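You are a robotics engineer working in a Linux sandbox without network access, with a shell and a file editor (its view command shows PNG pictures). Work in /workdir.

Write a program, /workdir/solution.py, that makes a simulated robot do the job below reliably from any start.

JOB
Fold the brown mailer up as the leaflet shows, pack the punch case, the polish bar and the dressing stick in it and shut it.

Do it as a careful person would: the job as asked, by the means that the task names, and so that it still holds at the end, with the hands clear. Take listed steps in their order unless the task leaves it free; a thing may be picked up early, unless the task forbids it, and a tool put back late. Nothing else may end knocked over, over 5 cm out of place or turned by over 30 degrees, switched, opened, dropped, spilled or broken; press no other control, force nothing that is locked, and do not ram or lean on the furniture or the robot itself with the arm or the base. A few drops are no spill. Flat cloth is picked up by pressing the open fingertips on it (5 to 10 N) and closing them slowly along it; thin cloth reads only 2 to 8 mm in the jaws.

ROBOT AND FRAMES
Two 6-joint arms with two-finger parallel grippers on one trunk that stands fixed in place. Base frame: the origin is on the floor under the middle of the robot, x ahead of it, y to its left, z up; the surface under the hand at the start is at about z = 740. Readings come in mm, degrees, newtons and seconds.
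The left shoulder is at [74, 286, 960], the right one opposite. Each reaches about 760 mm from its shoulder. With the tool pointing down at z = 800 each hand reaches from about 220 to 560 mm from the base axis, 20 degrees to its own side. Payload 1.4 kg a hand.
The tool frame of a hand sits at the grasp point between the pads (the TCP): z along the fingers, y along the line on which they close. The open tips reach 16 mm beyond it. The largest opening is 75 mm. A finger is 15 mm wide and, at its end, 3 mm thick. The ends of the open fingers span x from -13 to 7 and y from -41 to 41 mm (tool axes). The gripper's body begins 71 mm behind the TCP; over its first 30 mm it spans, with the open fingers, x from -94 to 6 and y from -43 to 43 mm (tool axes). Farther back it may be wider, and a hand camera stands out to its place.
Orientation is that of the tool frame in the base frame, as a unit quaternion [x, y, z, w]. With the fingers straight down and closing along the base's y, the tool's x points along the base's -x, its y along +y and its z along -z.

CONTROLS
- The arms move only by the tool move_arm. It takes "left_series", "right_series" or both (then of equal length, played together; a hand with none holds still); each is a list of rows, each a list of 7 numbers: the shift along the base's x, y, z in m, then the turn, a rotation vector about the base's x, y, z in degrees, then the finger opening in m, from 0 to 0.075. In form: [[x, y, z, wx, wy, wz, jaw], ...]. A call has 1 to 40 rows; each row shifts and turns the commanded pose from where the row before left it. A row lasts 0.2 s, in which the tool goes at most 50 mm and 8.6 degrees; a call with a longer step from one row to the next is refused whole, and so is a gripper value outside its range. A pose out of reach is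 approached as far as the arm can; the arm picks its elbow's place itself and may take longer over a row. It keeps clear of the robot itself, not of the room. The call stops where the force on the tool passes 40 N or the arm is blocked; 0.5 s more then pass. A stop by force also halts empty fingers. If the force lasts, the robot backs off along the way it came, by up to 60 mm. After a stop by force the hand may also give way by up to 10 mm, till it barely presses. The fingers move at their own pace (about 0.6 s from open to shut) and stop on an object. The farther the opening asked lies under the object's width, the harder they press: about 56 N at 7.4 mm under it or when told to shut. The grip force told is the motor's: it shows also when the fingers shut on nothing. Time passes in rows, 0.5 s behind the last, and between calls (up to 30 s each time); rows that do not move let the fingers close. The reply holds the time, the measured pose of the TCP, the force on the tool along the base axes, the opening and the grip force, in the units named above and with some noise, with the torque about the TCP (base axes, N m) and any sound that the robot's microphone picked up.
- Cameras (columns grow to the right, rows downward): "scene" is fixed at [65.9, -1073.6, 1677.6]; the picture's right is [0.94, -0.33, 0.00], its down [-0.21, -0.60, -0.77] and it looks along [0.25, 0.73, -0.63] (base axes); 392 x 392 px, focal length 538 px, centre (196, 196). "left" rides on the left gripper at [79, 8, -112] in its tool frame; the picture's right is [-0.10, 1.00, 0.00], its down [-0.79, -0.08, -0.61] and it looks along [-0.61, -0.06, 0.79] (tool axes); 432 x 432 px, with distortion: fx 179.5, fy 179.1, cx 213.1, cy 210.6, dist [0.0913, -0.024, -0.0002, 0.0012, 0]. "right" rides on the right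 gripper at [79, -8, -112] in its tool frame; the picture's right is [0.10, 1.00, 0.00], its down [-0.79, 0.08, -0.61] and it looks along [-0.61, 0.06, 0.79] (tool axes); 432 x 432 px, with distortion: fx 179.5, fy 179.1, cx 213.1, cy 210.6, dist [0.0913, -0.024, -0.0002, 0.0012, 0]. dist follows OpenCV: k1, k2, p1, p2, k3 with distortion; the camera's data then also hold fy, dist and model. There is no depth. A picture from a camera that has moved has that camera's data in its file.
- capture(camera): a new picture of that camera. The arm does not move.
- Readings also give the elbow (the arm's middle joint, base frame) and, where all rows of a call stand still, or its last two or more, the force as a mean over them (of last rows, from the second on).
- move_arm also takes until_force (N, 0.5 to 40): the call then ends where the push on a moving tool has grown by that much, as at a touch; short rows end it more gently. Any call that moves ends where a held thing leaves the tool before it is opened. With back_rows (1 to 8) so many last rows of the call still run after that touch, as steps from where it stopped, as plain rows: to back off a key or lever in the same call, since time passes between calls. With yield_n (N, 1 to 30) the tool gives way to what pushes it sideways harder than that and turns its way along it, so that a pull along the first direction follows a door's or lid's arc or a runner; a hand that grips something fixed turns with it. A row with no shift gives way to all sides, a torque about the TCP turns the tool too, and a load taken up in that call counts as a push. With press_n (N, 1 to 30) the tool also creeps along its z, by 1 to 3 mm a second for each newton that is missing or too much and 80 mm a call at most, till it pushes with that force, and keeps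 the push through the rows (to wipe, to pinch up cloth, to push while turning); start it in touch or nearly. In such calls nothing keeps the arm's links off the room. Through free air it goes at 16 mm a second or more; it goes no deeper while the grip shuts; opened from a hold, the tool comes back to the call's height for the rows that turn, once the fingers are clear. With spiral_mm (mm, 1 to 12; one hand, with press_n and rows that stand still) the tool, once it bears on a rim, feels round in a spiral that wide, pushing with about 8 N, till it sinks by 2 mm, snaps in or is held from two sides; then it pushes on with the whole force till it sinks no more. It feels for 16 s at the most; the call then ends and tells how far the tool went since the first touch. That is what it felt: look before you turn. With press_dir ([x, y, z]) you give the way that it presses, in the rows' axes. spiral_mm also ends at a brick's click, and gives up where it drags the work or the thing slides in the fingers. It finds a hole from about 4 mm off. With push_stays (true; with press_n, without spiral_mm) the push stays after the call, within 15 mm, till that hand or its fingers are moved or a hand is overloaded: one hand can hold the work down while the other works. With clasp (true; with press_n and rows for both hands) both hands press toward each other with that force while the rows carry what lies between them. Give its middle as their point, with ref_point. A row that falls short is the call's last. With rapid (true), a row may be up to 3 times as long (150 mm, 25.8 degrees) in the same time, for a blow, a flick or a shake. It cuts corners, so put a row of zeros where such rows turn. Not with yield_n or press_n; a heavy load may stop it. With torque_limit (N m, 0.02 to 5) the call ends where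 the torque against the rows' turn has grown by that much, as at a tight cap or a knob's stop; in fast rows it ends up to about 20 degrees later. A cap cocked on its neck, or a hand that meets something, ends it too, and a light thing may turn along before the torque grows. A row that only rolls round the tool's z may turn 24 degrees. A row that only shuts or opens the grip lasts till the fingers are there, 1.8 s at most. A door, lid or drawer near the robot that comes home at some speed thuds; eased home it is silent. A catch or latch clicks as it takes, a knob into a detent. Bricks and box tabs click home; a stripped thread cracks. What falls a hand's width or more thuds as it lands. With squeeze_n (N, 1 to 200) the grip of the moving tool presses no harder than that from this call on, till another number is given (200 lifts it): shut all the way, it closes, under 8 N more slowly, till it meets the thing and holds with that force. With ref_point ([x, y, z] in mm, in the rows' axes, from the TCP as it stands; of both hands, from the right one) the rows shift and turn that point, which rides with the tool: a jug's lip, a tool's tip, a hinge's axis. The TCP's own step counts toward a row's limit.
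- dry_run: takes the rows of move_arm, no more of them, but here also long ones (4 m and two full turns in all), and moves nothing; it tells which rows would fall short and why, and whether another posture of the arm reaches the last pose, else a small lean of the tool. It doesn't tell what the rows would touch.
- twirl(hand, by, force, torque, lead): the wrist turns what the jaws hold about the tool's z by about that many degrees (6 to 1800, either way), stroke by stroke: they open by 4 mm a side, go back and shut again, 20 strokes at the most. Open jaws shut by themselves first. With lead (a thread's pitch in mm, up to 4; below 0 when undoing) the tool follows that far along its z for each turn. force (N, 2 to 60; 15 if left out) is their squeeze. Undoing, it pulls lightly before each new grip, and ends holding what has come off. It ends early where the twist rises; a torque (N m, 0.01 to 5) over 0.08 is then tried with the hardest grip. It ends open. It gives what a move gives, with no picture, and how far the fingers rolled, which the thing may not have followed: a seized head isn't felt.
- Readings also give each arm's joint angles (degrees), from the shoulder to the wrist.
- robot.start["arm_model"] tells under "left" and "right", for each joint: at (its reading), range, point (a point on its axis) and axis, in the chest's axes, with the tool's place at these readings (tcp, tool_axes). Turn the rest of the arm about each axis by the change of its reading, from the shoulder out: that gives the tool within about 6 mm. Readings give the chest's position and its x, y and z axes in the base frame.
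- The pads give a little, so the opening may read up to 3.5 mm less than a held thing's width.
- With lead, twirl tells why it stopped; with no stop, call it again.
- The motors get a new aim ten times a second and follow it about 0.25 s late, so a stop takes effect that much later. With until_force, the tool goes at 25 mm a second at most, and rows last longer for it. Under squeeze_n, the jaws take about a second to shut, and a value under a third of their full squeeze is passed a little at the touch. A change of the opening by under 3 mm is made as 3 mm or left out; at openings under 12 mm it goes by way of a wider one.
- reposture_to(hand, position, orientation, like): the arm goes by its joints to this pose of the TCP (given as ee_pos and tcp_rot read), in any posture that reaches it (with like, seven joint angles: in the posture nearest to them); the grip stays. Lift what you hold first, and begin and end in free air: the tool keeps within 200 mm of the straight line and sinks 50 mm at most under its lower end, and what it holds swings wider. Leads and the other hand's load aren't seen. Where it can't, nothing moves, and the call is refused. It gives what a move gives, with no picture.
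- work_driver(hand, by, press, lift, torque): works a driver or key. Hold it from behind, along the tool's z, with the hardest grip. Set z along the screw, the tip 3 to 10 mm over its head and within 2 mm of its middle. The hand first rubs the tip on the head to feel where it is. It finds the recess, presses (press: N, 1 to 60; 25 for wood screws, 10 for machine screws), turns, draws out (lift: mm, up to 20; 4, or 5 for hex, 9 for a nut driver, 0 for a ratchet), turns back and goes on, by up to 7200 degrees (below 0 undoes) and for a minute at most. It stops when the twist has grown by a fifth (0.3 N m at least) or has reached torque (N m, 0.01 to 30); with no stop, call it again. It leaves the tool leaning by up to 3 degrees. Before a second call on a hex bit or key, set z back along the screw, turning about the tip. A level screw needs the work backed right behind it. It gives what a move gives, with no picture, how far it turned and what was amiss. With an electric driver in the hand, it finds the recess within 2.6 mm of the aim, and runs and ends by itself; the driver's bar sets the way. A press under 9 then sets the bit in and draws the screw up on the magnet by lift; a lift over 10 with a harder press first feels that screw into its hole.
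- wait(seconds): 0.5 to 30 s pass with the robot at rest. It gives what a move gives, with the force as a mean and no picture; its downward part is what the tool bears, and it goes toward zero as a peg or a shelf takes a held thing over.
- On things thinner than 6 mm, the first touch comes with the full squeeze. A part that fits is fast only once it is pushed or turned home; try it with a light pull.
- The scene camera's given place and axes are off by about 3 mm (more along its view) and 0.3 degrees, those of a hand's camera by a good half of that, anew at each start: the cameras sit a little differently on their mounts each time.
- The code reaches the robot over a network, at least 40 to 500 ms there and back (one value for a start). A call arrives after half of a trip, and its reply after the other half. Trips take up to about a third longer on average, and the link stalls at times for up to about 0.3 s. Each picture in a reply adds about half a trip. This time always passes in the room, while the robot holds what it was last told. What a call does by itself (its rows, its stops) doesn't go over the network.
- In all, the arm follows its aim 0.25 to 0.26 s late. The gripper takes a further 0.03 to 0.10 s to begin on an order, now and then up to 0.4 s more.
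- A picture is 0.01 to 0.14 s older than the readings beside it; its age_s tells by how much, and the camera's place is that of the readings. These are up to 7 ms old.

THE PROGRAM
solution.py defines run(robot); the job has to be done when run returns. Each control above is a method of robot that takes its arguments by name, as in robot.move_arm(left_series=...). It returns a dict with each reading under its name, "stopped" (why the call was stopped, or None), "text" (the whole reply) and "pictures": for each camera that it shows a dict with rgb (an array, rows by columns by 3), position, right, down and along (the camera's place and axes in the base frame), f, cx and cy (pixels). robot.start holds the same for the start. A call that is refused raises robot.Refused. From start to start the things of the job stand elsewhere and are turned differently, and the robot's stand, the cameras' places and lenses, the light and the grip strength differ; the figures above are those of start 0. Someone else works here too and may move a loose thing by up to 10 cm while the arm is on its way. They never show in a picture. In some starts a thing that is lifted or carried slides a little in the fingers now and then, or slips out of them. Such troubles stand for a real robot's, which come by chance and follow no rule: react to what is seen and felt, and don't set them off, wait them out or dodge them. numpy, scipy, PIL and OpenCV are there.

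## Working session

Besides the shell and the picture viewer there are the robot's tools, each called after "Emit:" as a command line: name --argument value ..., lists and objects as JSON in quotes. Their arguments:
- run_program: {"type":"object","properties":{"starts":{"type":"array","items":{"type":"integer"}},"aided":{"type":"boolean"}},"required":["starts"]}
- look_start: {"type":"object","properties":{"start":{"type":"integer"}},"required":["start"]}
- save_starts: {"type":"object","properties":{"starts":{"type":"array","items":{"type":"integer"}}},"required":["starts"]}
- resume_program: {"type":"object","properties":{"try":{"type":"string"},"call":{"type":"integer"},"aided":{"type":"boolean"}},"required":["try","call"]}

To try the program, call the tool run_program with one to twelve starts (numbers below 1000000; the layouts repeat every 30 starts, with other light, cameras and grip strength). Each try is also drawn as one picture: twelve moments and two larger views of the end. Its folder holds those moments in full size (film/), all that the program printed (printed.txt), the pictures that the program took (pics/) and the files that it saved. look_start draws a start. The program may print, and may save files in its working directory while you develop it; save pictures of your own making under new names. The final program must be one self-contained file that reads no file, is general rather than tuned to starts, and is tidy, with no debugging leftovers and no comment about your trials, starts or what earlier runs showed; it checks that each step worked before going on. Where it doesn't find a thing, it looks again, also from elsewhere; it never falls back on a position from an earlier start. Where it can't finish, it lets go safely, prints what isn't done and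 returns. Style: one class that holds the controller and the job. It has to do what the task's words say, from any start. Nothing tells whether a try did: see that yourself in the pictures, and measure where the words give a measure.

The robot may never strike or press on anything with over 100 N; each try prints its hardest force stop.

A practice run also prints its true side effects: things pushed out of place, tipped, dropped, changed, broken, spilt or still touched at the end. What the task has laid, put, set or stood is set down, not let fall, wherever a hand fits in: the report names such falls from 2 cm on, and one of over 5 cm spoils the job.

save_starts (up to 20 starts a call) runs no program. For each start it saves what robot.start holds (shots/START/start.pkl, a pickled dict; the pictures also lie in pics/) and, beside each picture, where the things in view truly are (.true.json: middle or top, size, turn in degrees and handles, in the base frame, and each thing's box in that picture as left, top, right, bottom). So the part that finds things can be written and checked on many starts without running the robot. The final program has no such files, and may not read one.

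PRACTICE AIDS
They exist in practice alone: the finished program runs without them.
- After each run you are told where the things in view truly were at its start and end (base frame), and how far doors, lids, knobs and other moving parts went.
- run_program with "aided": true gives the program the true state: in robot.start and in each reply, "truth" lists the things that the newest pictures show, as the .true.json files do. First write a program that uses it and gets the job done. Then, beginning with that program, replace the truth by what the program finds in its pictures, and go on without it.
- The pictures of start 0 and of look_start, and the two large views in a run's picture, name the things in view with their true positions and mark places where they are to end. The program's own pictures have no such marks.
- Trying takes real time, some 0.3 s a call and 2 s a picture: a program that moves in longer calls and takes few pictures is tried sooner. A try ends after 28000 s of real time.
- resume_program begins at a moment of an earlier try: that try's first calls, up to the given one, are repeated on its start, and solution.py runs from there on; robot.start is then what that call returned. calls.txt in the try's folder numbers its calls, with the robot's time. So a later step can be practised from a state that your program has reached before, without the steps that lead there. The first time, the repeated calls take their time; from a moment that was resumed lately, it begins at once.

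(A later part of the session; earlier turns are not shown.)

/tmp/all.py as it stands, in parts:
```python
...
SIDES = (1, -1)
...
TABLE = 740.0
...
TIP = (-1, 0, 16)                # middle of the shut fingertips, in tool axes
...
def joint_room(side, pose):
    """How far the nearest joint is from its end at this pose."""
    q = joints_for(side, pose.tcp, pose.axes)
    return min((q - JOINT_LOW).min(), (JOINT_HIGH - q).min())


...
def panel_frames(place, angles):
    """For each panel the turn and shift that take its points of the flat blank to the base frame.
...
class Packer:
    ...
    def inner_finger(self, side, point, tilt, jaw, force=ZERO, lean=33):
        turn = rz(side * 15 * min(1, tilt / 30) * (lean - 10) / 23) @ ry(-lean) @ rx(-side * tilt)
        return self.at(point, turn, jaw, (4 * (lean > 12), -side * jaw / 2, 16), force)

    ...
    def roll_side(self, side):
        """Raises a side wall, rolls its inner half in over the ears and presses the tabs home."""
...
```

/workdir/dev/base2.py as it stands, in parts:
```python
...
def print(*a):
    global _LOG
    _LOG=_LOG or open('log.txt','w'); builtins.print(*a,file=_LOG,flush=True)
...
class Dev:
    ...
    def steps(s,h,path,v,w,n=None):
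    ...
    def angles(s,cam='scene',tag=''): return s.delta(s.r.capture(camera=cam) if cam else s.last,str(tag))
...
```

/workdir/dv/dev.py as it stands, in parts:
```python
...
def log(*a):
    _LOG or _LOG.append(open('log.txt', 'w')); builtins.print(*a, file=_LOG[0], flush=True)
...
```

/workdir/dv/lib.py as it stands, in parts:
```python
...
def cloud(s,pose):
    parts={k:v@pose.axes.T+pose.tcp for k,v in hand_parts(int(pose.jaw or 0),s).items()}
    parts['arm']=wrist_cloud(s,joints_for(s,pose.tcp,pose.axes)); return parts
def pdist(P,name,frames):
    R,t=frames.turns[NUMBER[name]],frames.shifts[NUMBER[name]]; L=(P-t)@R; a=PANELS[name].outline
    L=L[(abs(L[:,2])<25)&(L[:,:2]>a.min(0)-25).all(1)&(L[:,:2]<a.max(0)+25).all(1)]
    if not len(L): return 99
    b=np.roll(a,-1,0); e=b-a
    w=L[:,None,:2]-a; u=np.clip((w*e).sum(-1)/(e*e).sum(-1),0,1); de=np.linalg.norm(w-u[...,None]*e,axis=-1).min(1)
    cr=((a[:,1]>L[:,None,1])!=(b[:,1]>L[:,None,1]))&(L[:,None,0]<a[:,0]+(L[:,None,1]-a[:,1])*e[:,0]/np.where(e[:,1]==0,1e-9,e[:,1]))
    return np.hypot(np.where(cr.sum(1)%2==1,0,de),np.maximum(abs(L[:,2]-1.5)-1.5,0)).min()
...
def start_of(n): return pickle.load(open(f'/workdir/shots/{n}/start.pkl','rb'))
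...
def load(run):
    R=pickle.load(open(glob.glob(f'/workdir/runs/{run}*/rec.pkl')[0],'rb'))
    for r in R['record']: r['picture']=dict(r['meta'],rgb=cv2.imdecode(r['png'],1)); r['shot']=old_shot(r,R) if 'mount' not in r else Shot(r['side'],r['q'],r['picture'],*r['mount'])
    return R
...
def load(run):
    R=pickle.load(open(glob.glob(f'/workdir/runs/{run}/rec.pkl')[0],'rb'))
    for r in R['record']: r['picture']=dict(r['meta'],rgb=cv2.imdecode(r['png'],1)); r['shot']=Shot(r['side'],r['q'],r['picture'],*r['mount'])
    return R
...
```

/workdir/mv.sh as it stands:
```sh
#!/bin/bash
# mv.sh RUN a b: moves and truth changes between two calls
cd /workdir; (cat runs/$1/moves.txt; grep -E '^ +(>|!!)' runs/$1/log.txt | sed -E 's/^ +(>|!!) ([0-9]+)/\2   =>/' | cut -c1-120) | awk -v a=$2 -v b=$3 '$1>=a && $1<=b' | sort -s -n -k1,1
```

```bash
cd /workdir && for a in "114_start56 349 372" "114_start48 408 432" "114_start54 373 395" "114_start57 417 440"; do echo "--- $a"; ./mv.sh $a | cut -c1-150 | grep -v take_ear; done
```

```text
--- 114_start56 349 372
349 roll_side:1211 r at[9 -270 60] e[-1.2 1.1 -0.1] r[0 0 0] F[-2 1 1] j0.0/43
352 grip:787 l at[33 96 48] e[1.1 -0.5 -0.1] r[0 0 0] F[0 0 -1] j2.6/15
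353 set_wall:1146 l at[34 96 48] e[0.3 -0.5 -0.8] r[0 0 0] F[-2 2 3] j2.6/16
354 grip:787 l at[34 96 48] e[0.4 -0.5 -0.7] r[0 0 0] F[-1 1 4] j2.0/60
355 lift_side:1187 r at[9 -262 7] e[0.5 -1.5 -0. ] r[0 0 0] F[-2 2 3] j0.0/43
356 lift_side:1188 r at[9 -235 6] e[1. -6.1 -0.2] r[-1 0 0] F[4 -6 -3] j0.0/43
356   => lbaea=90
357 lift_side:1189 r at[12 -102 127] e[-1.4 0.8 -0.1] r[0 0 0] F[2 -1 2] j0.0/43
357   => lbaea=94 rou=73 rto=8 rin=29 m=[380   2  -3]
358 set_wall:1146 l at[22 96 40] e[4.6 1.7 2.7] r[0 -1 1] F[3 0 3] j2.6/14
358   => back=89
359 grip:787 l at[22 96 40] e[4.4 1.7 2.6] r[0 -1 1] F[3 0 1] j2.0/60
360 lift_side:1193 r at[21 -128 102] e[-4. 2. -2.6] r[0 1 0] F[-1 -1 2] j74.5/0
360   => rou=78 rin=25
361 lift_side:1194 r at[13 -76 46] e[-0.2 -2.3 -2.3] r[0 0 -1] F[-1 1 2] j52.5/0
361   => rbaea=89 rou=87 rto=73 rin=60 m=[383   1  -1]
362 roll_side:1218 r at[12 -96 20] e[0.1 5.3 2.3] r[1 0 0] F[0 1 0] j8.4/50
362   => rou=90 rto=69 rin=111
362   => ['stopped in row 15 (right hand): the held thing left the tool; the commanded pose is now the measured one']
363 grip:787 r at[12 -90 22] e[-0.1 -0.1 -0.1] r[0 0 0] F[1 0 0] j8.4/50
364 press_tabs:1250 r at[10 -95 17] e[3.9 5.6 3.6] r[1 -1 0] F[0 0 2] j14.5/1
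364   => lbaea=91 rin=105 m=[385  -1   1]
365 press_tabs:1251 r at[10 -95 13] e[4.7 2.8 3.1] r[0 -1 0] F[-1 -1 5] j9.3/2
365   => rto=72 rin=108
366 press_tabs:1253 r at[10 -95 12] e[3.8 2.4 1.9] r[0 -1 0] F[2 1 9] j9.3/3
366   => rto=79 rin=102
367 press_tabs:1253 r at[10 -95 10] e[3. 2.3 3.2] r[0 -1 0] F[-1 0 18] j9.3/2
367   => ['heard: click, click']
368 press_tabs:1253 r at[10 -95 9] e[2.6 2.1 2.6] r[0 -1 0] F[-2 -1 24] j9.6/3
368   => rto=88 rin=93
369 press_tabs:1253 r at[10 -95 8] e[-0.7 0.2 0.2] r[0 0 0] F[-1 -1 27] j9.6/3
369   => rto=90 rin=90
370 press_tabs:1256 r at[10 -95 12] e[3.8 3. 1. ] r[0 -1 0] F[2 0 -2] j9.3/2
371 grip:787 r at[10 -95 12] e[3.5 2.2 0.6] r[0 -1 0] F[1 1 0] j30.4/0
372 roll_side:1232 r at[-46 -95 95] e[-0.1 -2.1 -1. ] r[0 0 0] F[2 0 -1] j30.4/0
--- 114_start48 408 432
408 roll_side:1211 r at[9 -270 60] e[0.7 0.3 0.2] r[0 0 0] F[-1 1 2] j0.0/40
411 grip:787 l at[42 96 52] e[2. -1.4 0.1] r[0 0 0] F[0 0 0] j2.6/14
412 set_wall:1146 l at[34 96 48] e[3.1 -0.5 0.8] r[0 0 0] F[2 -1 4] j2.6/13
412   => back=76
413 grip:787 l at[34 96 48] e[3. -0.5 0.8] r[0 0 0] F[3 -2 2] j2.1/54
414 lift_side:1187 r at[9 -262 7] e[0.4 0.1 -0.2] r[0 0 0] F[-1 0 1] j0.0/40
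415 lift_side:1188 r at[9 -235 6] e[1.6 -3.9 -0.4] r[0 0 0] F[2 -3 -1] j0.0/40
416 lift_side:1189 r at[12 -102 127] e[0.7 0.5 0.4] r[0 0 0] F[2 -1 -1] j0.0/40
416   => lbaea=93 rou=73 rto=8 rin=30 m=[400   5  -2]
417 set_wall:1146 l at[22 96 40] e[5.9 0.8 4.5] r[0 -1 1] F[2 -1 4] j2.6/14
417   => back=86
418 grip:787 l at[22 96 40] e[5.7 0.7 4.4] r[0 -2 1] F[2 -1 3] j2.1/54
419 lift_side:1193 r at[21 -128 102] e[-1.6 2.1 -0.5] r[0 0 0] F[0 0 2] j74.6/0
419   => rou=78 rin=25
420 lift_side:1194 r at[13 -76 46] e[0.1 -1.4 -1.7] r[0 0 0] F[-4 -2 3] j52.8/0
420   => rfrea=92 rbaea=90 rou=90 rto=72 rin=58
421 roll_side:1218 r at[12 -96 20] e[-0.4 5.7 0.6] r[1 0 0] F[-1 -1 -1] j10.7/4
421   => rto=69 rin=110
421   => ['stopped in row 15 (right hand): the held thing left the tool; the commanded pose is now the measured one']
422 grip:787 r at[12 -90 20] e[1.1 -0.7 -0.1] r[0 0 -1] F[2 1 -1] j8.6/55
422   => rfrea=90
423 press_tabs:1250 r at[10 -95 17] e[3.2 4.8 1.6] r[1 -1 0] F[1 1 -1] j13.5/0
423   => rto=65
424 press_tabs:1251 r at[10 -95 13] e[1.4 3.3 1.2] r[1 -1 0] F[1 1 5] j10.4/2
424   => rin=113
425 press_tabs:1253 r at[10 -95 10] e[0.1 3.6 1.8] r[1 0 0] F[-1 0 12] j10.4/1
425   => rto=69
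426 press_tabs:1253 r at[10 -95 8] e[-1.2 3.6 1.3] r[1 0 0] F[-1 0 17] j10.1/1
426   => rto=75 rin=105
427 press_tabs:1253 r at[10 -95 7] e[-3.9 3.4 0. ] r[1 1 1] F[-2 0 23] j8.8/46
427   => rto=78 rin=102
428 press_tabs:1253 r at[10 -95 7] e[-5.9 2.3 -2.5] r[0 1 0] F[-2 1 26] j8.8/46
429 press_tabs:1256 r at[10 -95 12] e[1.8 2.8 0.8] r[1 0 0] F[-2 -2 -1] j8.8/46
430 grip:787 r at[10 -95 12] e[1.7 3. 0.7] r[1 0 0] F[-1 0 -1] j8.8/45
431 press_tabs:1250 r at[10 -95 17] e[0.9 1.3 -0.5] r[0 0 0] F[1 0 -2] j13.8/0
432 press_tabs:1251 r at[10 -95 13] e[-0.6 2.2 0.1] r[0 0 1] F[1 0 4] j10.1/2
--- 114_start54 373 395
373 roll_side:1211 r at[9 -270 60] e[0.1 1.3 0.7] r[0 0 0] F[-2 2 1] j0.0/46
376 grip:787 l at[42 96 52] e[1.3 -1.6 0. ] r[0 0 0] F[1 -1 0] j2.6/16
376   => lbaea=90
377 set_wall:1146 l at[34 96 48] e[2.6 -1.1 1. ] r[0 0 0] F[2 -1 3] j2.6/16
377   => back=76
378 grip:787 l at[34 96 48] e[2.4 -1.2 0.9] r[0 0 0] F[2 -2 3] j2.1/60
379 lift_side:1187 r at[9 -262 7] e[-0.3 -0.1 -0.5] r[0 0 0] F[0 -1 2] j0.0/46
380 lift_side:1188 r at[9 -235 6] e[1.2 -4.5 -1. ] r[0 0 0] F[1 -2 0] j0.0/46
381 lift_side:1189 r at[12 -102 127] e[-0.3 -0.8 -1. ] r[0 0 0] F[1 -1 0] j0.0/46
381   => rou=73 rto=8 rin=29 m=[397   5  -2]
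382 set_wall:1146 l at[22 96 40] e[5.1 0.4 4.7] r[0 -1 1] F[2 -2 4] j2.6/16
382   => back=86 lbaea=93
383 grip:787 l at[22 96 40] e[5.1 0.4 4.7] r[0 -1 1] F[2 -1 3] j2.1/60
384 lift_side:1193 r at[21 -128 102] e[-0.1 1.7 -1.1] r[0 0 0] F[-1 -1 3] j74.9/0
384   => rou=79 rin=25
385 lift_side:1194 r at[13 -76 46] e[0.9 0.9 1.4] r[1 0 0] F[-1 -1 3] j53.0/0
385   => rfrea=93 rbaea=90 rou=89 rto=58 rin=68
386   => rfrea=90 rto=48 rin=114
386   => ['stopped in row 9 (right hand): the held thing left the tool; the commanded pose is now the measured one']
387   => rin=122
387   => ['stopped in row 5 (right hand): the held thing left the tool; the commanded pose is now the measured one']
388 roll_side:1218 r at[12 -96 20] e[8.7 4.8 13.3] r[1 -2 0] F[1 0 0] j8.3/49
388   => rto=55
388   => ['stopped in row 1 (right hand): the held thing left the tool; the commanded pose is now the measured one']
389 grip:787 r at[21 -91 33] e[0.2 -0.5 0. ] r[0 0 0] F[-1 0 0] j8.1/60
390 press_tabs:1250 r at[10 -95 17] e[12.2 6.1 14.7] r[1 -3 0] F[-2 -1 8] j15.0/8
390   => rto=48 m=[400   3   0]
391 press_tabs:1251 r at[10 -95 13] e[13.1 4.4 17.8] r[1 -3 0] F[0 0 0] j10.9/9
391   => rto=54
391   => ['stopped in row 4 (right hand): the held thing left the tool; the commanded pose is now the measured one']
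392 press_tabs:1253 r at[10 -95 27] e[10. 4.8 1.2] r[1 -2 0] F[2 1 5] j10.5/7
393 press_tabs:1253 r at[10 -95 24] e[1.8 3.9 -8.4] r[1 0 0] F[3 1 8] j10.3/5
394 press_tabs:1253 r at[10 -95 12] e[-1.5 2.5 -1. ] r[1 0 0] F[0 1 22] j10.0/4
394   => rto=58
395 press_tabs:1253 r at[10 -95 7] e[3.5 3.5 7.9] r[1 -1 0] F[-1 -1 7] j9.8/2
395   => rto=61 rin=118
395   => ['stopped in row 4 (right hand): the held thing left the tool; the commanded pose is now the measured one']
--- 114_start57 417 440
417 roll_side:1211 r at[9 -270 60] e[1.2 1.7 -0.3] r[0 0 0] F[-4 3 1] j0.0/40
420 grip:787 l at[34 96 48] e[-0.8 -1.1 -1.8] r[0 0 0] F[-2 1 1] j2.7/14
420   => lbaea=90
421 set_wall:1146 l at[34 96 48] e[-1.1 -0.9 -2.2] r[0 0 0] F[-1 0 3] j2.7/13
422 grip:787 l at[34 96 48] e[-1. -0.8 -2.2] r[0 0 0] F[-2 1 4] j2.3/54
423 lift_side:1187 r at[9 -262 7] e[-0.3 -0.1 -0. ] r[0 0 0] F[-1 0 1] j0.0/41
424 lift_side:1188 r at[9 -235 6] e[1.9 -4.3 0.4] r[0 -1 0] F[0 -3 0] j0.0/41
425 lift_side:1189 r at[12 -102 127] e[-0.3 -0.2 0.5] r[0 0 0] F[3 -1 0] j0.0/40
425   => lbaea=94 rou=71 rto=8 rin=30 m=[387   9  -2]
426 set_wall:1146 l at[22 96 40] e[2.5 2.9 0.8] r[0 0 1] F[2 0 2] j2.7/14
426   => back=90
427 grip:787 l at[22 96 40] e[2.3 3. 0.8] r[0 0 1] F[2 1 2] j2.3/54
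428 lift_side:1193 r at[21 -128 102] e[-2.1 1.1 -2.1] r[0 1 0] F[2 -1 1] j74.9/0
428   => rou=77 rin=25
429 lift_side:1194 r at[13 -76 46] e[5.4 -14.6 -1. ] r[-1 0 -3] F[-1 -6 4] j52.4/4
429   => rbaea=89 rwi=7 rou=88 rto=69 rin=77 m=[389   9   0]
430   => lbaea=87 rwi=38 rin=96 m=[404   9   8]
430   => ['stopped in row 3 (right hand): the held thing left the tool; the commanded pose is now the measured one']
431   => lbaea=84 rto=63 rin=117 m=[413  13  12]
431   => ['stopped in row 9 (right hand): the held thing left the tool; the commanded pose is now the measured one']
432 roll_side:1218 r at[12 -96 20] e[-0.6 5.2 3.4] r[1 0 1] F[0 1 5] j12.2/11
433 grip:787 r at[12 -96 20] e[-1.1 6.1 3.3] r[1 0 3] F[-1 0 4] j10.6/54
434 press_tabs:1250 r at[10 -95 17] e[3.4 4.9 6.1] r[1 -1 0] F[1 1 4] j14.4/3
434   => rto=60
435 press_tabs:1251 r at[10 -95 13] e[3.4 4.4 9.6] r[1 -1 1] F[-3 -3 11] j12.5/26
436 press_tabs:1253 r at[10 -95 19] e[2.9 3.4 3. ] r[0 -1 1] F[-1 -1 9] j12.5/26
437 press_tabs:1253 r at[10 -95 18] e[1.9 3.4 3.1] r[0 0 1] F[-2 -1 19] j12.2/26
438 press_tabs:1253 r at[10 -95 17] e[0.6 3.3 3.1] r[0 0 1] F[-3 -3 24] j12.2/26
439 press_tabs:1253 r at[10 -95 16] e[-2.8 0.6 -1.1] r[-1 0 1] F[-3 -3 28] j12.2/25
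440 press_tabs:1256 r at[10 -95 12] e[3.5 4.8 10.7] r[0 -1 1] F[-4 -4 13] j12.2/25
```

```bash
cd /workdir && ls dv v | head -150 | tr '\n' ' '; echo; cat dv/mock.py | head -90; grep -n "look" runs/114_start57/log.txt | sed -n 14,22p | cut -c1-200; grep -n "look" runs/114_start53/log.txt | sed -n 13,18p | cut -c1-200
```

```text
dv: dev.py lib.py mock.py r1.py r2.py  v: a.png all0.png all1.png b.png bs.py c.png c.py cal.pkl cal072.pkl cal1.pkl calord.py calsel.pkl calsel.py col.py ev.py fl.py fp.py fp2.py items.py j.py j2.py j3.py lag.py lag2.py m1.txt m2.txt ml.py moved.py o1.txt o2.txt orth.py p.py pl.py pst.py s0_left.png s0_right.png s0_scene.png show.png show.py slides.py st.py state.py sub.py t.py t1.py t10.py t11.py t12.py t13.py t14.py t2.py t3.py t4.pkl t4.py t5.py t6.py t7.py t8.py t9.py tk.py trk.py 
# usage: mock.py layout [lead]  -- offline run of the job with a perfect robot: joint room and clearances
exec(open('/workdir/dv/lib.py').read())
import traceback
class Robot:
    Refused=KeyError
    def __init__(s,n): s.start=start_of(n); s.r=dict(s.start,stopped=None,text='click',left_gripper_force=10,right_gripper_force=10); s.n=0; s.rows=0
    def move_arm(s,**k):
        s.n+=1
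        for side,h in HAND.items():
            p=np.array(s.r[h+'_ee_pos']); R=Rotation.from_quat(s.r[h+'_tcp_rot'])
            assert len(k.get(h+'_series',[]))<=40
            for row in k.get(h+'_series',[]):
                assert norm(row[:3])<0.05 and norm(row[3:6])<8.6
                p=p+np.array(row[:3])*1000; R=Rotation.from_rotvec(row[3:6],degrees=True)*R; s.r[h+'_gripper_width']=row[6]*1000
                note(f'{h[0]} joint',joint_room(side,Pose(p,R.as_matrix()))+1)
            s.r[h+'_ee_pos']=list(p); s.r[h+'_tcp_rot']=list(R.as_quat())
        s.rows+=max(len(k.get(h+'_series',[])) for h in HAND.values()); return dict(s.r)
NOTES={}
def note(k,v):
    if v<6:
        w=[f for f in traceback.extract_stack() if f.filename=='/tmp/all.py' and f.name not in ('work','<lambda>','play','move','travel','grip','both')]
        key='/'.join(f'{f.name}:{f.lineno}' for f in w[-2:]); d=NOTES.setdefault(key,{}); d[k]=min(d.get(k,9),round(v))
class Mock(Packer):
    free=False
    def settle(s,side): pass
    def look(s,*a): s.shots_from(LOOKOUTS)
    def sees_pack(s,name,side,pose): s.travel(side,pose,other=[s.lookout(-side)],hold=2); return True
    def shoot(s,side): pass
    def sees_inside(s,*a): return True
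    def holds(s,*a): return True
    def opening(s,side): return 65
    def travel(s,*a,**k): s.free=True; super().travel(*a,**k); s.free=False
    def play(s,steps,squeeze=None):
        N=max(map(len,steps.values())); F=panel_frames(s.place,s.angles)
        for i in sorted({*range(0,N,2),N-1}):
            C={h:cloud(h,steps[h][min(i,len(steps[h])-1)] if h in steps else s.aim[h]) for h in SIDES}
            for h in steps:
                for k,P in C[h].items():
                    if k=='finger' and not s.free: continue
                    note(f'{HAND[h][0]} {k}/table',P[:,2].min()-TABLE); note(f'{HAND[h][0]} {k}/robot',body_gap(P)+25)
                    for n in PANELS: note(f'{HAND[h][0]} {k}/{short(n)}',pdist(P,n,F))
                    Q=P[(abs(P[:,1])<230)&(P[:,2]<1000)]
                    if len(Q): note(f'{HAND[h][0]} {k}/leaflet',s.end-(Q[:,0]-0.4*(Q[:,2]-TABLE)).max())
            note('hands',hands_gap(C)-12)
        super().play(steps,squeeze)
    def get_ready(s):
        n=int(sys.argv[1]); s.place,T=layout(n); s.packs={k:np.array([*T[k]['centre'][:2],T[k]['yaw']]) for k in PACKS}
        edge=int(sys.argv[3]) if len(sys.argv)>3 else 180; s.end=end=edge+520; s.floor=(CELLS[...,0]>edge)&(CELLS[...,0]<end)&(abs(CELLS[...,1])<480)
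        s.lead=side=int(sys.argv[2]); s.withdraw()
        for k in PACKS: s.look_for(k)
        s.stations={"front":np.array([max(min(385,end-340+np.interp(end,(640,690),(32,22))),edge+135),40*side,-np.interp(end,(640,690),(32,22))*side]),"back":np.array([max(min(355,end-322),edge+70),45*side,-4*side]),"sides":np.array([390,0,0])}
    def press_tabs(s,side,jaw):
        s.angles.update({(k,side):90 for k in ('outer','top','inner','front ear','back ear')},front=88,back=88); super().press_tabs(side,jaw)
r=Robot(int(sys.argv[1])); m=Mock(r); m.work()
for k,v in NOTES.items(): print(k,' '.join(f'{a}={b}' for a,b in v.items()))
print(dict(m.tries),r.n,r.rows)
73:   look [391.3   0.7   0.1] off truth [-0.  -0.5 -0.4] at [391   1   0]  
78:   look [391.3   3.1  -0.2] off truth [-0.1 -0.1  0.3] at [391   3   0]  
83:   look [390.9   1.3   0.1] off truth [-0.5  0.  -0.5] at [391   1   0]  
88:   look [391.1  -0.1  -0. ] off truth [-0.3 -0.3  0.4] at [391   0   0]  
92:   look [391.2  -0.7   0.1] off truth [-0.1  0.1 -0.4] at [391  -1   0]  
107:   look [411.3   7.3   9.6] off truth [1.  0.2 0. ] at [411   7  10] rfrea=76(90) rbaea=104(90) rwi=4(36) rto=71(63) rin=64(71) 
111:   look [410.1   8.3   9.5] off truth [ 0.7  0.2 -0.1] at [410   8   9] rfrea=78(89) rbaea=104(90) rwi=28(36) rto=70(61) rin=63(71) 
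116:   look [410.2   8.3   9.5] off truth [ 0.8  0.2 -0. ] at [410   8  10] rfrea=79(89) rbaea=104(90) rto=70(61) rin=63(71) 
119:   look [392.5   0.6   0.7] off truth [0.2 0.4 0.1] at [393   1   1] rfrea=79(89) rbaea=104(90) rto=69(59) rin=61(71) 
69:   look [392.    0.4   0.2] off truth [0.4 0.8 0.4] at [392   0   0]  
77:   look [391.6   0.    0.2] off truth [-0.1  0.4  0.3] at [392   0   0]  
82:   look [391.8  -0.8   0.2] off truth [ 0.1 -0.3  0.4] at [392  -1   0]  
88:   look [391.2   1.    0.2] off truth [0.6 0.4 0.4] at [391   1   0]  
93:   look [391.5   0.6   0.2] off truth [-0.1  0.   0.4] at [392   1   0]  
119:   look [388.8   4.9  -0.7] off truth [0.1 0.2 0.5] at [389   5  -1] rto=43(36) rin=69(74) 
```

```bash
cd /workdir && cat dv/lib.py | head -120; ls runs/114_start57 runs/114_start57/film
```

```text
import pickle,sys,time,json,glob,os
SRC=''.join(open(f).read()+'\n' for f in sorted(glob.glob('/workdir/src/*.py')))
open('/tmp/all.py','w').write(SRC)
exec(compile(SRC,'/tmp/all.py','exec'))
np.set_printoptions(precision=1,suppress=True,linewidth=200)
from scipy.spatial import cKDTree
def box(x,y,z,d=6):
    g=[np.linspace(a,b,max(2,int(abs(b-a)/d)+1)) for a,b in (x,y,z)]; P=np.stack(np.meshgrid(*g,indexing='ij'),-1); m=np.ones(P.shape[:3],bool); m[1:-1,1:-1,1:-1]=0; return P[m]
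import functools
@functools.lru_cache(None)
def hand_parts(j,s):
    parts={}; f=[]
    for z in np.arange(16,-61,-3.):
        x0=np.interp(z,[-60,-55,-42,16],[-72,-70,-55,-9]); t=np.interp(z,[-60,0,16],[21,5,3])
        for x in np.linspace(x0,6.5,int((6.5-x0)/4)+2):
            for sg in (1,-1): f+=[(x,sg*j/2,z),(x,sg*(j/2+t),z)]
    parts['finger']=np.array(f); w=max(43,j/2+22)
    parts['rack']=np.r_[box((-94,-70),(-w,w),(-71,-60)),box((-94,6),(-43,43),(-88,-71))]
    a=np.radians(np.arange(0,360,15)); parts['cyl']=np.array([(-44+28*np.cos(b),28*np.sin(b),z) for b in a for z in np.arange(-200,-88,8.)])
    parts['cam']=np.r_[box((66,92),(8*s-13,8*s+13),(-133,-107)),box((-16,70),(8*s-5,8*s+5),(-125,-115))]
    return parts
def wrist_cloud(s,q):
    pts,ax,tcp,R=arm_chain(s,q); out=[]; a=np.radians(np.arange(0,360,30))
    def tube(p0,p1,r):
        d=unit(p1-p0); u=unit(np.cross(d,[0.3,0.5,0.8])); v=np.cross(d,u); t=np.linspace(0,1,int(norm(p1-p0)/10)+2)
        return ((p0+(p1-p0)*t[:,None])[:,None]+r*(np.cos(a)[:,None]*u+np.sin(a)[:,None]*v)).reshape(-1,3)
    W=pts[4]
    return np.vstack([tube(W+(pts[3]-W)*0.4,W+(pts[3]-W)*1.4,32),tube(pts[3],pts[2],30),tube(W,W+85*ax[4]*s,30)])
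def cloud(s,pose):
    parts={k:v@pose.axes.T+pose.tcp for k,v in hand_parts(int(pose.jaw or 0),s).items()}
    parts['arm']=wrist_cloud(s,joints_for(s,pose.tcp,pose.axes)); return parts
def pdist(P,name,frames):
    R,t=frames.turns[NUMBER[name]],frames.shifts[NUMBER[name]]; L=(P-t)@R; a=PANELS[name].outline
    L=L[(abs(L[:,2])<25)&(L[:,:2]>a.min(0)-25).all(1)&(L[:,:2]<a.max(0)+25).all(1)]
    if not len(L): return 99
    b=np.roll(a,-1,0); e=b-a
    w=L[:,None,:2]-a; u=np.clip((w*e).sum(-1)/(e*e).sum(-1),0,1); de=np.linalg.norm(w-u[...,None]*e,axis=-1).min(1)
    cr=((a[:,1]>L[:,None,1])!=(b[:,1]>L[:,None,1]))&(L[:,None,0]<a[:,0]+(L[:,None,1]-a[:,1])*e[:,0]/np.where(e[:,1]==0,1e-9,e[:,1]))
    return np.hypot(np.where(cr.sum(1)%2==1,0,de),np.maximum(abs(L[:,2]-1.5)-1.5,0)).min()
def body_gap(P):
    B=P[(abs(P[:,1])<260)&(P[:,2]<900)]
    return B[:,0].min()-180 if len(B) else 99
def hands_gap(C): return cKDTree(np.vstack(list(C[1].values()))).query(np.vstack(list(C[-1].values())))[0].min()
def short(n): return n if isinstance(n,str) else 'lr'[n[1]<0]+'.'+n[0].replace(' ','_')
def layout(n):
    T={}
    for f in glob.glob(f'/workdir/shots/{n}/pics/*.true.json'):
        for t in json.load(open(f))['things']: T.setdefault(t['name'],t)
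    m=T['brown mailer']; return np.array([*m['centre'][:2],(m['yaw']+270)%360-180]),T
def start_of(n): return pickle.load(open(f'/workdir/shots/{n}/start.pkl','rb'))
FLAT=dict.fromkeys(CREASES,0.0)
def load(run):
    R=pickle.load(open(glob.glob(f'/workdir/runs/{run}*/rec.pkl')[0],'rb'))
    for r in R['record']: r['picture']=dict(r['meta'],rgb=cv2.imdecode(r['png'],1)); r['shot']=old_shot(r,R) if 'mount' not in r else Shot(r['side'],r['q'],r['picture'],*r['mount'])
    return R
class Stub:
    def __init__(s,n=27): s.start=start_of(n)
def camera_axes(p): return np.column_stack([p['right'],p['down'],p['along']])
def old_shot(r,R):
    s,q,p=r['side'],r['q'],r['picture']; tcp,ax=tool_at(s,q); L=min((l for l in R['lag'] if l[0]==s),key=lambda l:abs(l[2]-q).max())
    return Shot(s,q+sag(s,q)-BACKLASH*L[3],p,ax.T@(p['position']-tcp),ax.T@camera_axes(p))
def load(run):
    R=pickle.load(open(glob.glob(f'/workdir/runs/{run}/rec.pkl')[0],'rb'))
    for r in R['record']: r['picture']=dict(r['meta'],rgb=cv2.imdecode(r['png'],1)); r['shot']=Shot(r['side'],r['q'],r['picture'],*r['mount'])
    return R
def view_of(r,R): return make_view(r['picture'],*true_camera(r['shot'],R['error'][r['side']]))
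def mapped(R,p):
    a,b=R['gauge']; d=a[2]-b[2]; return np.r_[rz(d)[:2,:2]@(p[:2]-b[:2])+a[:2],p[2]+d]
runs/114_start57:
calls.txt
film
film.png
log.txt
moves.txt
pics
printed.txt
rec.pkl
solution.py

runs/114_start57/film:
00_0s.png
01_33s.png
02_102s.png
03_151s.png
04_237s.png
05_333s.png
06_550s.png
07_766s.png
08_945s.png
09_1109s.png
10_1367s.png
11_1537s.png
```

```bash
cd /workdir && cat > v/clr.py <<'EOF'
exec(open('/workdir/dv/lib.py').read())
class R0:
    Refused=KeyError
    def __init__(s): s.start=start_of(27)
class M(Packer):
    def play(s,steps,squeeze=None):
        import traceback
        w=[f for f in traceback.extract_stack() if f.filename=='/tmp/all.py' and f.name not in ('move','travel','grip')][-1]
        for h,ps in steps.items():
            for i,p in enumerate(ps):
                s.aim[h]=p
                if h!=s.S or i%2: continue
                F=panel_frames(s.place,{**s.angles,'back':90,'front':88}); C=cloud(h,p)
                tip=p.tcp+p.axes@TIP-(390,0,TABLE)
                d=lambda names:min((pdist(P,n,F),k) for k,P in C.items() for n in names)
                allp=np.vstack(list(C.values()))-(390,0,TABLE); hi=allp[(allp[:,2]>72)&(abs(allp[:,1])<160)]
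                print(w.name,i,tip.round(),int(p.jaw),'lid %.0f %s'%d(['lid',('wing',h),'back']),'front %.0f %s'%d(['front']),'maxx',hi[:,0].max().round() if len(hi) else None,'room %.0f'%joint_room(h,p))
    def opening(s,side): return 9
    def press_tabs(s,*a): s.clicks+=1
m=M(R0()); m.place=np.array([390.,0,0]); m.S=-1
m.angles.update({'front':83,'back':83,**{(e,s):88 for e in('front ear','back ear') for s in SIDES}})
m.aim[-1]=m.inner_finger(-1,(8,-270,60),50,0,lean=10)
m.roll_side(-1)
EOF
python3 v/clr.py
```

```text
roll_side 0 [   9. -270.   60.] 0 lid 99 arm front 99 arm maxx None room 38
lift_side 0 [   9. -267.   43.] 0 lid 99 arm front 99 arm maxx None room 38
lift_side 2 [   9. -262.    7.] 0 lid 99 arm front 99 arm maxx None room 38
lift_side 0 [   9. -255.    7.] 0 lid 99 arm front 99 arm maxx None room 38
lift_side 2 [   9. -242.    6.] 0 lid 99 arm front 99 arm maxx None room 37
lift_side 0 [   9. -232.   14.] 0 lid 99 arm front 99 arm maxx None room 37
lift_side 2 [  10. -225.   32.] 0 lid 99 arm front 99 arm maxx None room 37
lift_side 4 [  13. -218.   52.] 0 lid 99 arm front 99 arm maxx None room 37
lift_side 6 [  13. -207.   68.] 0 lid 99 arm front 99 arm maxx None room 37
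lift_side 8 [  13. -197.   83.] 0 lid 99 arm front 99 arm maxx None room 38
lift_side 10 [  13. -181.   98.] 0 lid 99 arm front 99 arm maxx None room 40
lift_side 12 [  12. -163.  109.] 0 lid 99 arm front 99 arm maxx 9.0 room 41
lift_side 14 [  12. -143.  118.] 0 lid 99 arm front 99 arm maxx 24.0 room 38
lift_side 16 [  12. -123.  124.] 0 lid 99 arm front 99 arm maxx 34.0 room 35
lift_side 18 [  12. -102.  127.] 0 lid 99 arm front 99 arm maxx 42.0 room 32
lift_side 0 [  16. -115.  114.] 75 lid 29 finger front 99 arm maxx 43.0 room 32
lift_side 2 [  21. -128.  102.] 75 lid 36 finger front 99 arm maxx 43.0 room 32
lift_side 0 [  22. -114.   96.] 75 lid 29 finger front 99 arm maxx 47.0 room 32
lift_side 2 [ 24. -87.  84.] 75 lid 11 rack front 99 arm maxx 59.0 room 33
lift_side 4 [ 21. -82.  73.] 73 lid 5 rack front 99 arm maxx 58.0 room 33
lift_side 6 [ 17. -78.  64.] 63 lid 6 rack front 99 arm maxx 53.0 room 34
lift_side 8 [ 14. -76.  57.] 63 lid 12 rack front 99 arm maxx 46.0 room 37
lift_side 10 [ 13. -76.  49.] 52 lid 10 rack front 99 arm maxx 48.0 room 43
roll_side 0 [ 12. -77.  42.] 42 lid 9 rack front 99 arm maxx 48.0 room 49
roll_side 2 [ 12. -80.  36.] 42 lid 9 rack front 99 arm maxx 49.0 room 54
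roll_side 4 [ 12. -83.  31.] 34 lid 9 rack front 99 arm maxx 49.0 room 54
roll_side 6 [ 12. -86.  26.] 23 lid 9 rack front 28 rack maxx 49.0 room 53
roll_side 8 [ 12. -89.  21.] 23 lid 9 rack front 25 rack maxx 49.0 room 52
roll_side 10 [ 12. -92.  20.] 14 lid 9 rack front 25 rack maxx 49.0 room 51
roll_side 12 [ 12. -94.  20.] 10 lid 9 rack front 24 rack maxx 49.0 room 51
roll_side 14 [ 12. -96.  20.] 10 lid 9 rack front 24 rack maxx 49.0 room 51
roll_side 0 [ 12. -96.  20.] 0 lid 9 rack front 24 rack maxx 49.0 room 51
roll_side 2 [ 12. -96.  20.] 0 lid 9 rack front 24 rack maxx 49.0 room 51
roll_side 0 [ 12. -96.  20.] 30 lid 9 rack front 24 rack maxx 49.0 room 51
roll_side 2 [ 12. -96.  20.] 30 lid 9 rack front 24 rack maxx 49.0 room 51
roll_side 0 [  3. -96.  34.] 30 lid 18 rack front 24 finger maxx 40.0 room 50
roll_side 2 [-15. -96.  62.] 30 lid 99 arm front 24 finger maxx 22.0 room 48
roll_side 4 [-33. -96.  90.] 30 lid 99 arm front 24 finger maxx 3.0 room 47
```

```bash
cd /workdir && cat > v/ang.py <<'EOF'
import sys,pickle,numpy as np
for a in sys.argv[1:]:
    run,n=a.split('@'); R=pickle.load(open(f'/workdir/runs/{run}/rec.pkl','rb')); d,(k,place,ang,packs)=pickle.loads(R['states'][int(n)])
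    f=lambda n: n if isinstance(n,str) else 'lr'[n[1]<0]+n[0].replace(' ','')
    print(a,' '.join(f'{f(n)}={v:.1f}({d["angles"][n]:.0f})' for n,v in ang.items() if abs(v)>1))
EOF
python3 v/ang.py 114_start53@406 114_start54@372 114_start56@348 114_start48@407 114_start57@416; grep -h -B3 -A12 "roll the right wall in" runs/10[38]*/log.txt | grep -E "rou=(8[5-9]|9.) rto=.. rin" | cut -c1-100
```

```text
114_start53@406 front=72.0(72) back=69.1(69) lfrontear=84.9(82) lbackear=86.1(85) lwing=1.3(2) ltop=-1.5(-1) linner=12.0(11) rfrontear=86.9(86) rbackear=86.4(88) rtop=-1.3(-0) rinner=13.4(13)
114_start54@372 front=76.7(77) back=69.6(69) lfrontear=87.0(85) lbackear=85.3(85) lwing=1.2(2) ltop=-1.4(-1) linner=13.4(14) rfrontear=87.4(87) rbackear=86.2(86) rtop=-1.4(-1) rinner=13.6(13)
114_start56@348 front=83.5(83) back=79.0(79) lfrontear=85.8(85) lbackear=87.3(87) ltop=-1.4(-1) linner=12.3(13) rfrontear=87.1(87) rbackear=86.2(87) rinner=13.2(13)
114_start48@407 front=80.8(80) back=69.9(69) tuck=-1.3(-3) lfrontear=88.7(88) lbackear=87.6(87) ltop=-1.4(0) linner=15.3(14) rfrontear=87.9(86) rbackear=86.6(87) rwing=1.3(3) rtop=-1.5(-2) rinner=15.2(16)
114_start57@416 front=83.4(83) back=79.3(79) lfrontear=87.2(87) lbackear=86.3(86) ltop=-1.3(1) linner=12.7(12) rfrontear=86.6(86) rbackear=86.3(86) rwing=1.2(3) rtop=-1.3(-0) rinner=13.1(12)
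   > 362 rou=88 rto=62 rin=69
   > 387 rou=88 rto=72 rin=59
   > 389 rfrea=92 rbaea=90 rou=89 rto=72 rin=56
   > 371 rfrea=90 rbaea=90 rou=90 rto=80 rin=46
   > 408 rfrea=90 rou=90 rto=68 rin=59
   > 374 rou=89 rto=56 rin=74
   > 324 rbaea=90 rou=90 rto=86 rin=43
   > 512 rou=90 rto=78 rin=49
   > 430 rfrea=90 rbaea=90 rou=90 rto=78 rin=50
   > 352 rou=89 rto=82 rin=50
   > 401 rbaea=90 rou=90 rto=85 rin=43
   > 368 rou=90 rto=85 rin=44
   > 359 rfrea=90 rbaea=90 rou=90 rto=80 rin=48
```

```bash
cd /workdir && cat > v/fb.py <<'EOF'
import sys,pickle,glob,re,numpy as np
S={'take the blank to where I ':'>','crease the front wall':'CF','raise the front wall':'RF','raise the back wall':'RB','fold the left ears in':'EL','fold the right ears in':'ER','stand the front wall up':'SF','stand the back wall up':'SB','crease the left wall':'CL','crease the right wall':'CR','seat the first wall':'SEAT','roll the right wall in':'WR','roll the left wall in':'WL'}
for p in sys.argv[1:]:
  for d in sorted(glob.glob(f'/workdir/runs/{p}*')):
    R=pickle.load(open(d+'/rec.pkl','rb')); st=[(int(m[1]),m[2]) for l in open(d+'/log.txt') if (m:=re.match(r'== (\d+) t=\d+ (.*)',l))]
    out=[]
    for (n,w),(n2,_) in zip(st,st[1:]):
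        for a,b in S.items(): w=w.replace(a,b)
        if w in('RF','>RB','RB','>EL','EL','ER','SF','SB','CR','WR') and n2 in R['states']:
            ang=pickle.loads(R['states'][n2])[1][2]; out.append(f"{w}:{ang['front']:.0f}/{ang['back']:.0f}")
        if w=='WR': break
    print(d[14:],' '.join(out))
EOF
python3 v/fb.py 103 108 114
```

```text
103_start41 RF:80/-0 >RB:80/-0 RB:78/5 RB:78/79 >EL:80/72 EL:75/70 ER:73/69 CR:73/69 SF:80/69 SB:80/80 WR:88/90
103_start42 RF:84/-0 >RB:84/-0 RB:83/79 >EL:84/74 EL:79/70 ER:77/69 CR:77/69 SF:85/69 WR:88/87
103_start43 RF:80/-0 >RB:80/-0 RB:80/79 >EL:80/76 EL:75/70 ER:73/69 CR:73/69 SF:81/69 WR:88/88
103_start44 RF:83/-0 >RB:83/-0 RB:82/79 >EL:83/75 EL:78/70 ER:76/69 SB:76/79 CR:76/79 SF:84/78 WR:88/89
103_start45 RF:82/-0 >RB:82/-0 RB:81/78 >EL:82/76 EL:76/70 ER:75/68 SB:75/79 CR:75/79 SF:82/78 WR:88/90
103_start46 RF:80/-0 >RB:80/-0 RB:79/80 >EL:80/78 EL:74/71 ER:74/70 CR:74/70 SF:80/71 WR:87/87
103_start47 RF:84/-0 >RB:84/0 RB:83/80 >EL:84/75 EL:78/70 ER:77/70 CR:77/70 SF:84/70 WR:88/87
103_start48 RF:82/0 >RB:82/-0 RB:82/0 RB:82/0 RB:82/0 RB:82/-0 RB:81/79 >EL:82/75 EL:77/70 ER:75/69 CR:75/69 CR:75/69 CR:75/69 SF:83/69 WR:88/87
108_start48 RF:83/-0 >RB:83/-0 RB:82/0 RB:82/79 >EL:83/77 EL:78/72 ER:76/70 CR:76/70 SF:83/70 WR:88/87
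108_start49 RF:85/0 >RB:85/-0 RB:80/80 >EL:85/78 EL:80/69 ER:78/68 SB:78/80 CR:78/80 SF:85/80 WR:88/90
108_start50 RF:12/0 RF:83/-0 >RB:83/-0 RB:82/79 >EL:83/77 EL:78/70 ER:77/68 SB:77/79 CR:77/79 SF:84/79 WR:88/88
108_start51 RF:83/0 >RB:83/-0 RB:82/79 >EL:83/76 EL:78/70 ER:77/70 CR:77/70 SF:84/70 WR:88/88
108_start52 RF:83/-0 >RB:83/-0 RB:82/79 >EL:83/76 EL:78/70 ER:76/70 CR:76/70 SF:83/70 WR:88/87
108_start53 RF:72/-0 >RB:75/0 RB:74/0 RB:74/0 RB:74/0 RB:74/0 >RB:75/-0 RB:74/0
114_start48 RF:14/0 RF:80/-0 >RB:80/-0 RB:80/0 RB:79/79 >EL:80/76 EL:75/70 ER:73/70 CR:73/70 SF:81/70 WR:88/87
114_start53 RF:70/-0 >RB:74/-0 RB:73/79 >EL:74/73 EL:68/69 SF:74/68 ER:67/69 SF:74/69 CR:72/69 WR:74/80
114_start54 RF:13/0 RF:76/-0 >RB:76/-0 RB:76/0 RB:75/79 >EL:76/71 EL:70/70 ER:68/70 CR:68/70 SF:77/70 WR:77/80
114_start55 
114_start56 RF:83/0 >RB:83/-0 RB:82/79 >EL:83/76 EL:78/70 ER:76/69 SB:76/80 CR:76/80 SF:84/79 WR:88/89
114_start57 RF:83/-0 >RB:83/-0 RB:82/79 >EL:83/76 EL:78/71 ER:76/69 CR:76/69 SB:76/80 SF:83/79 WR:82/90
```

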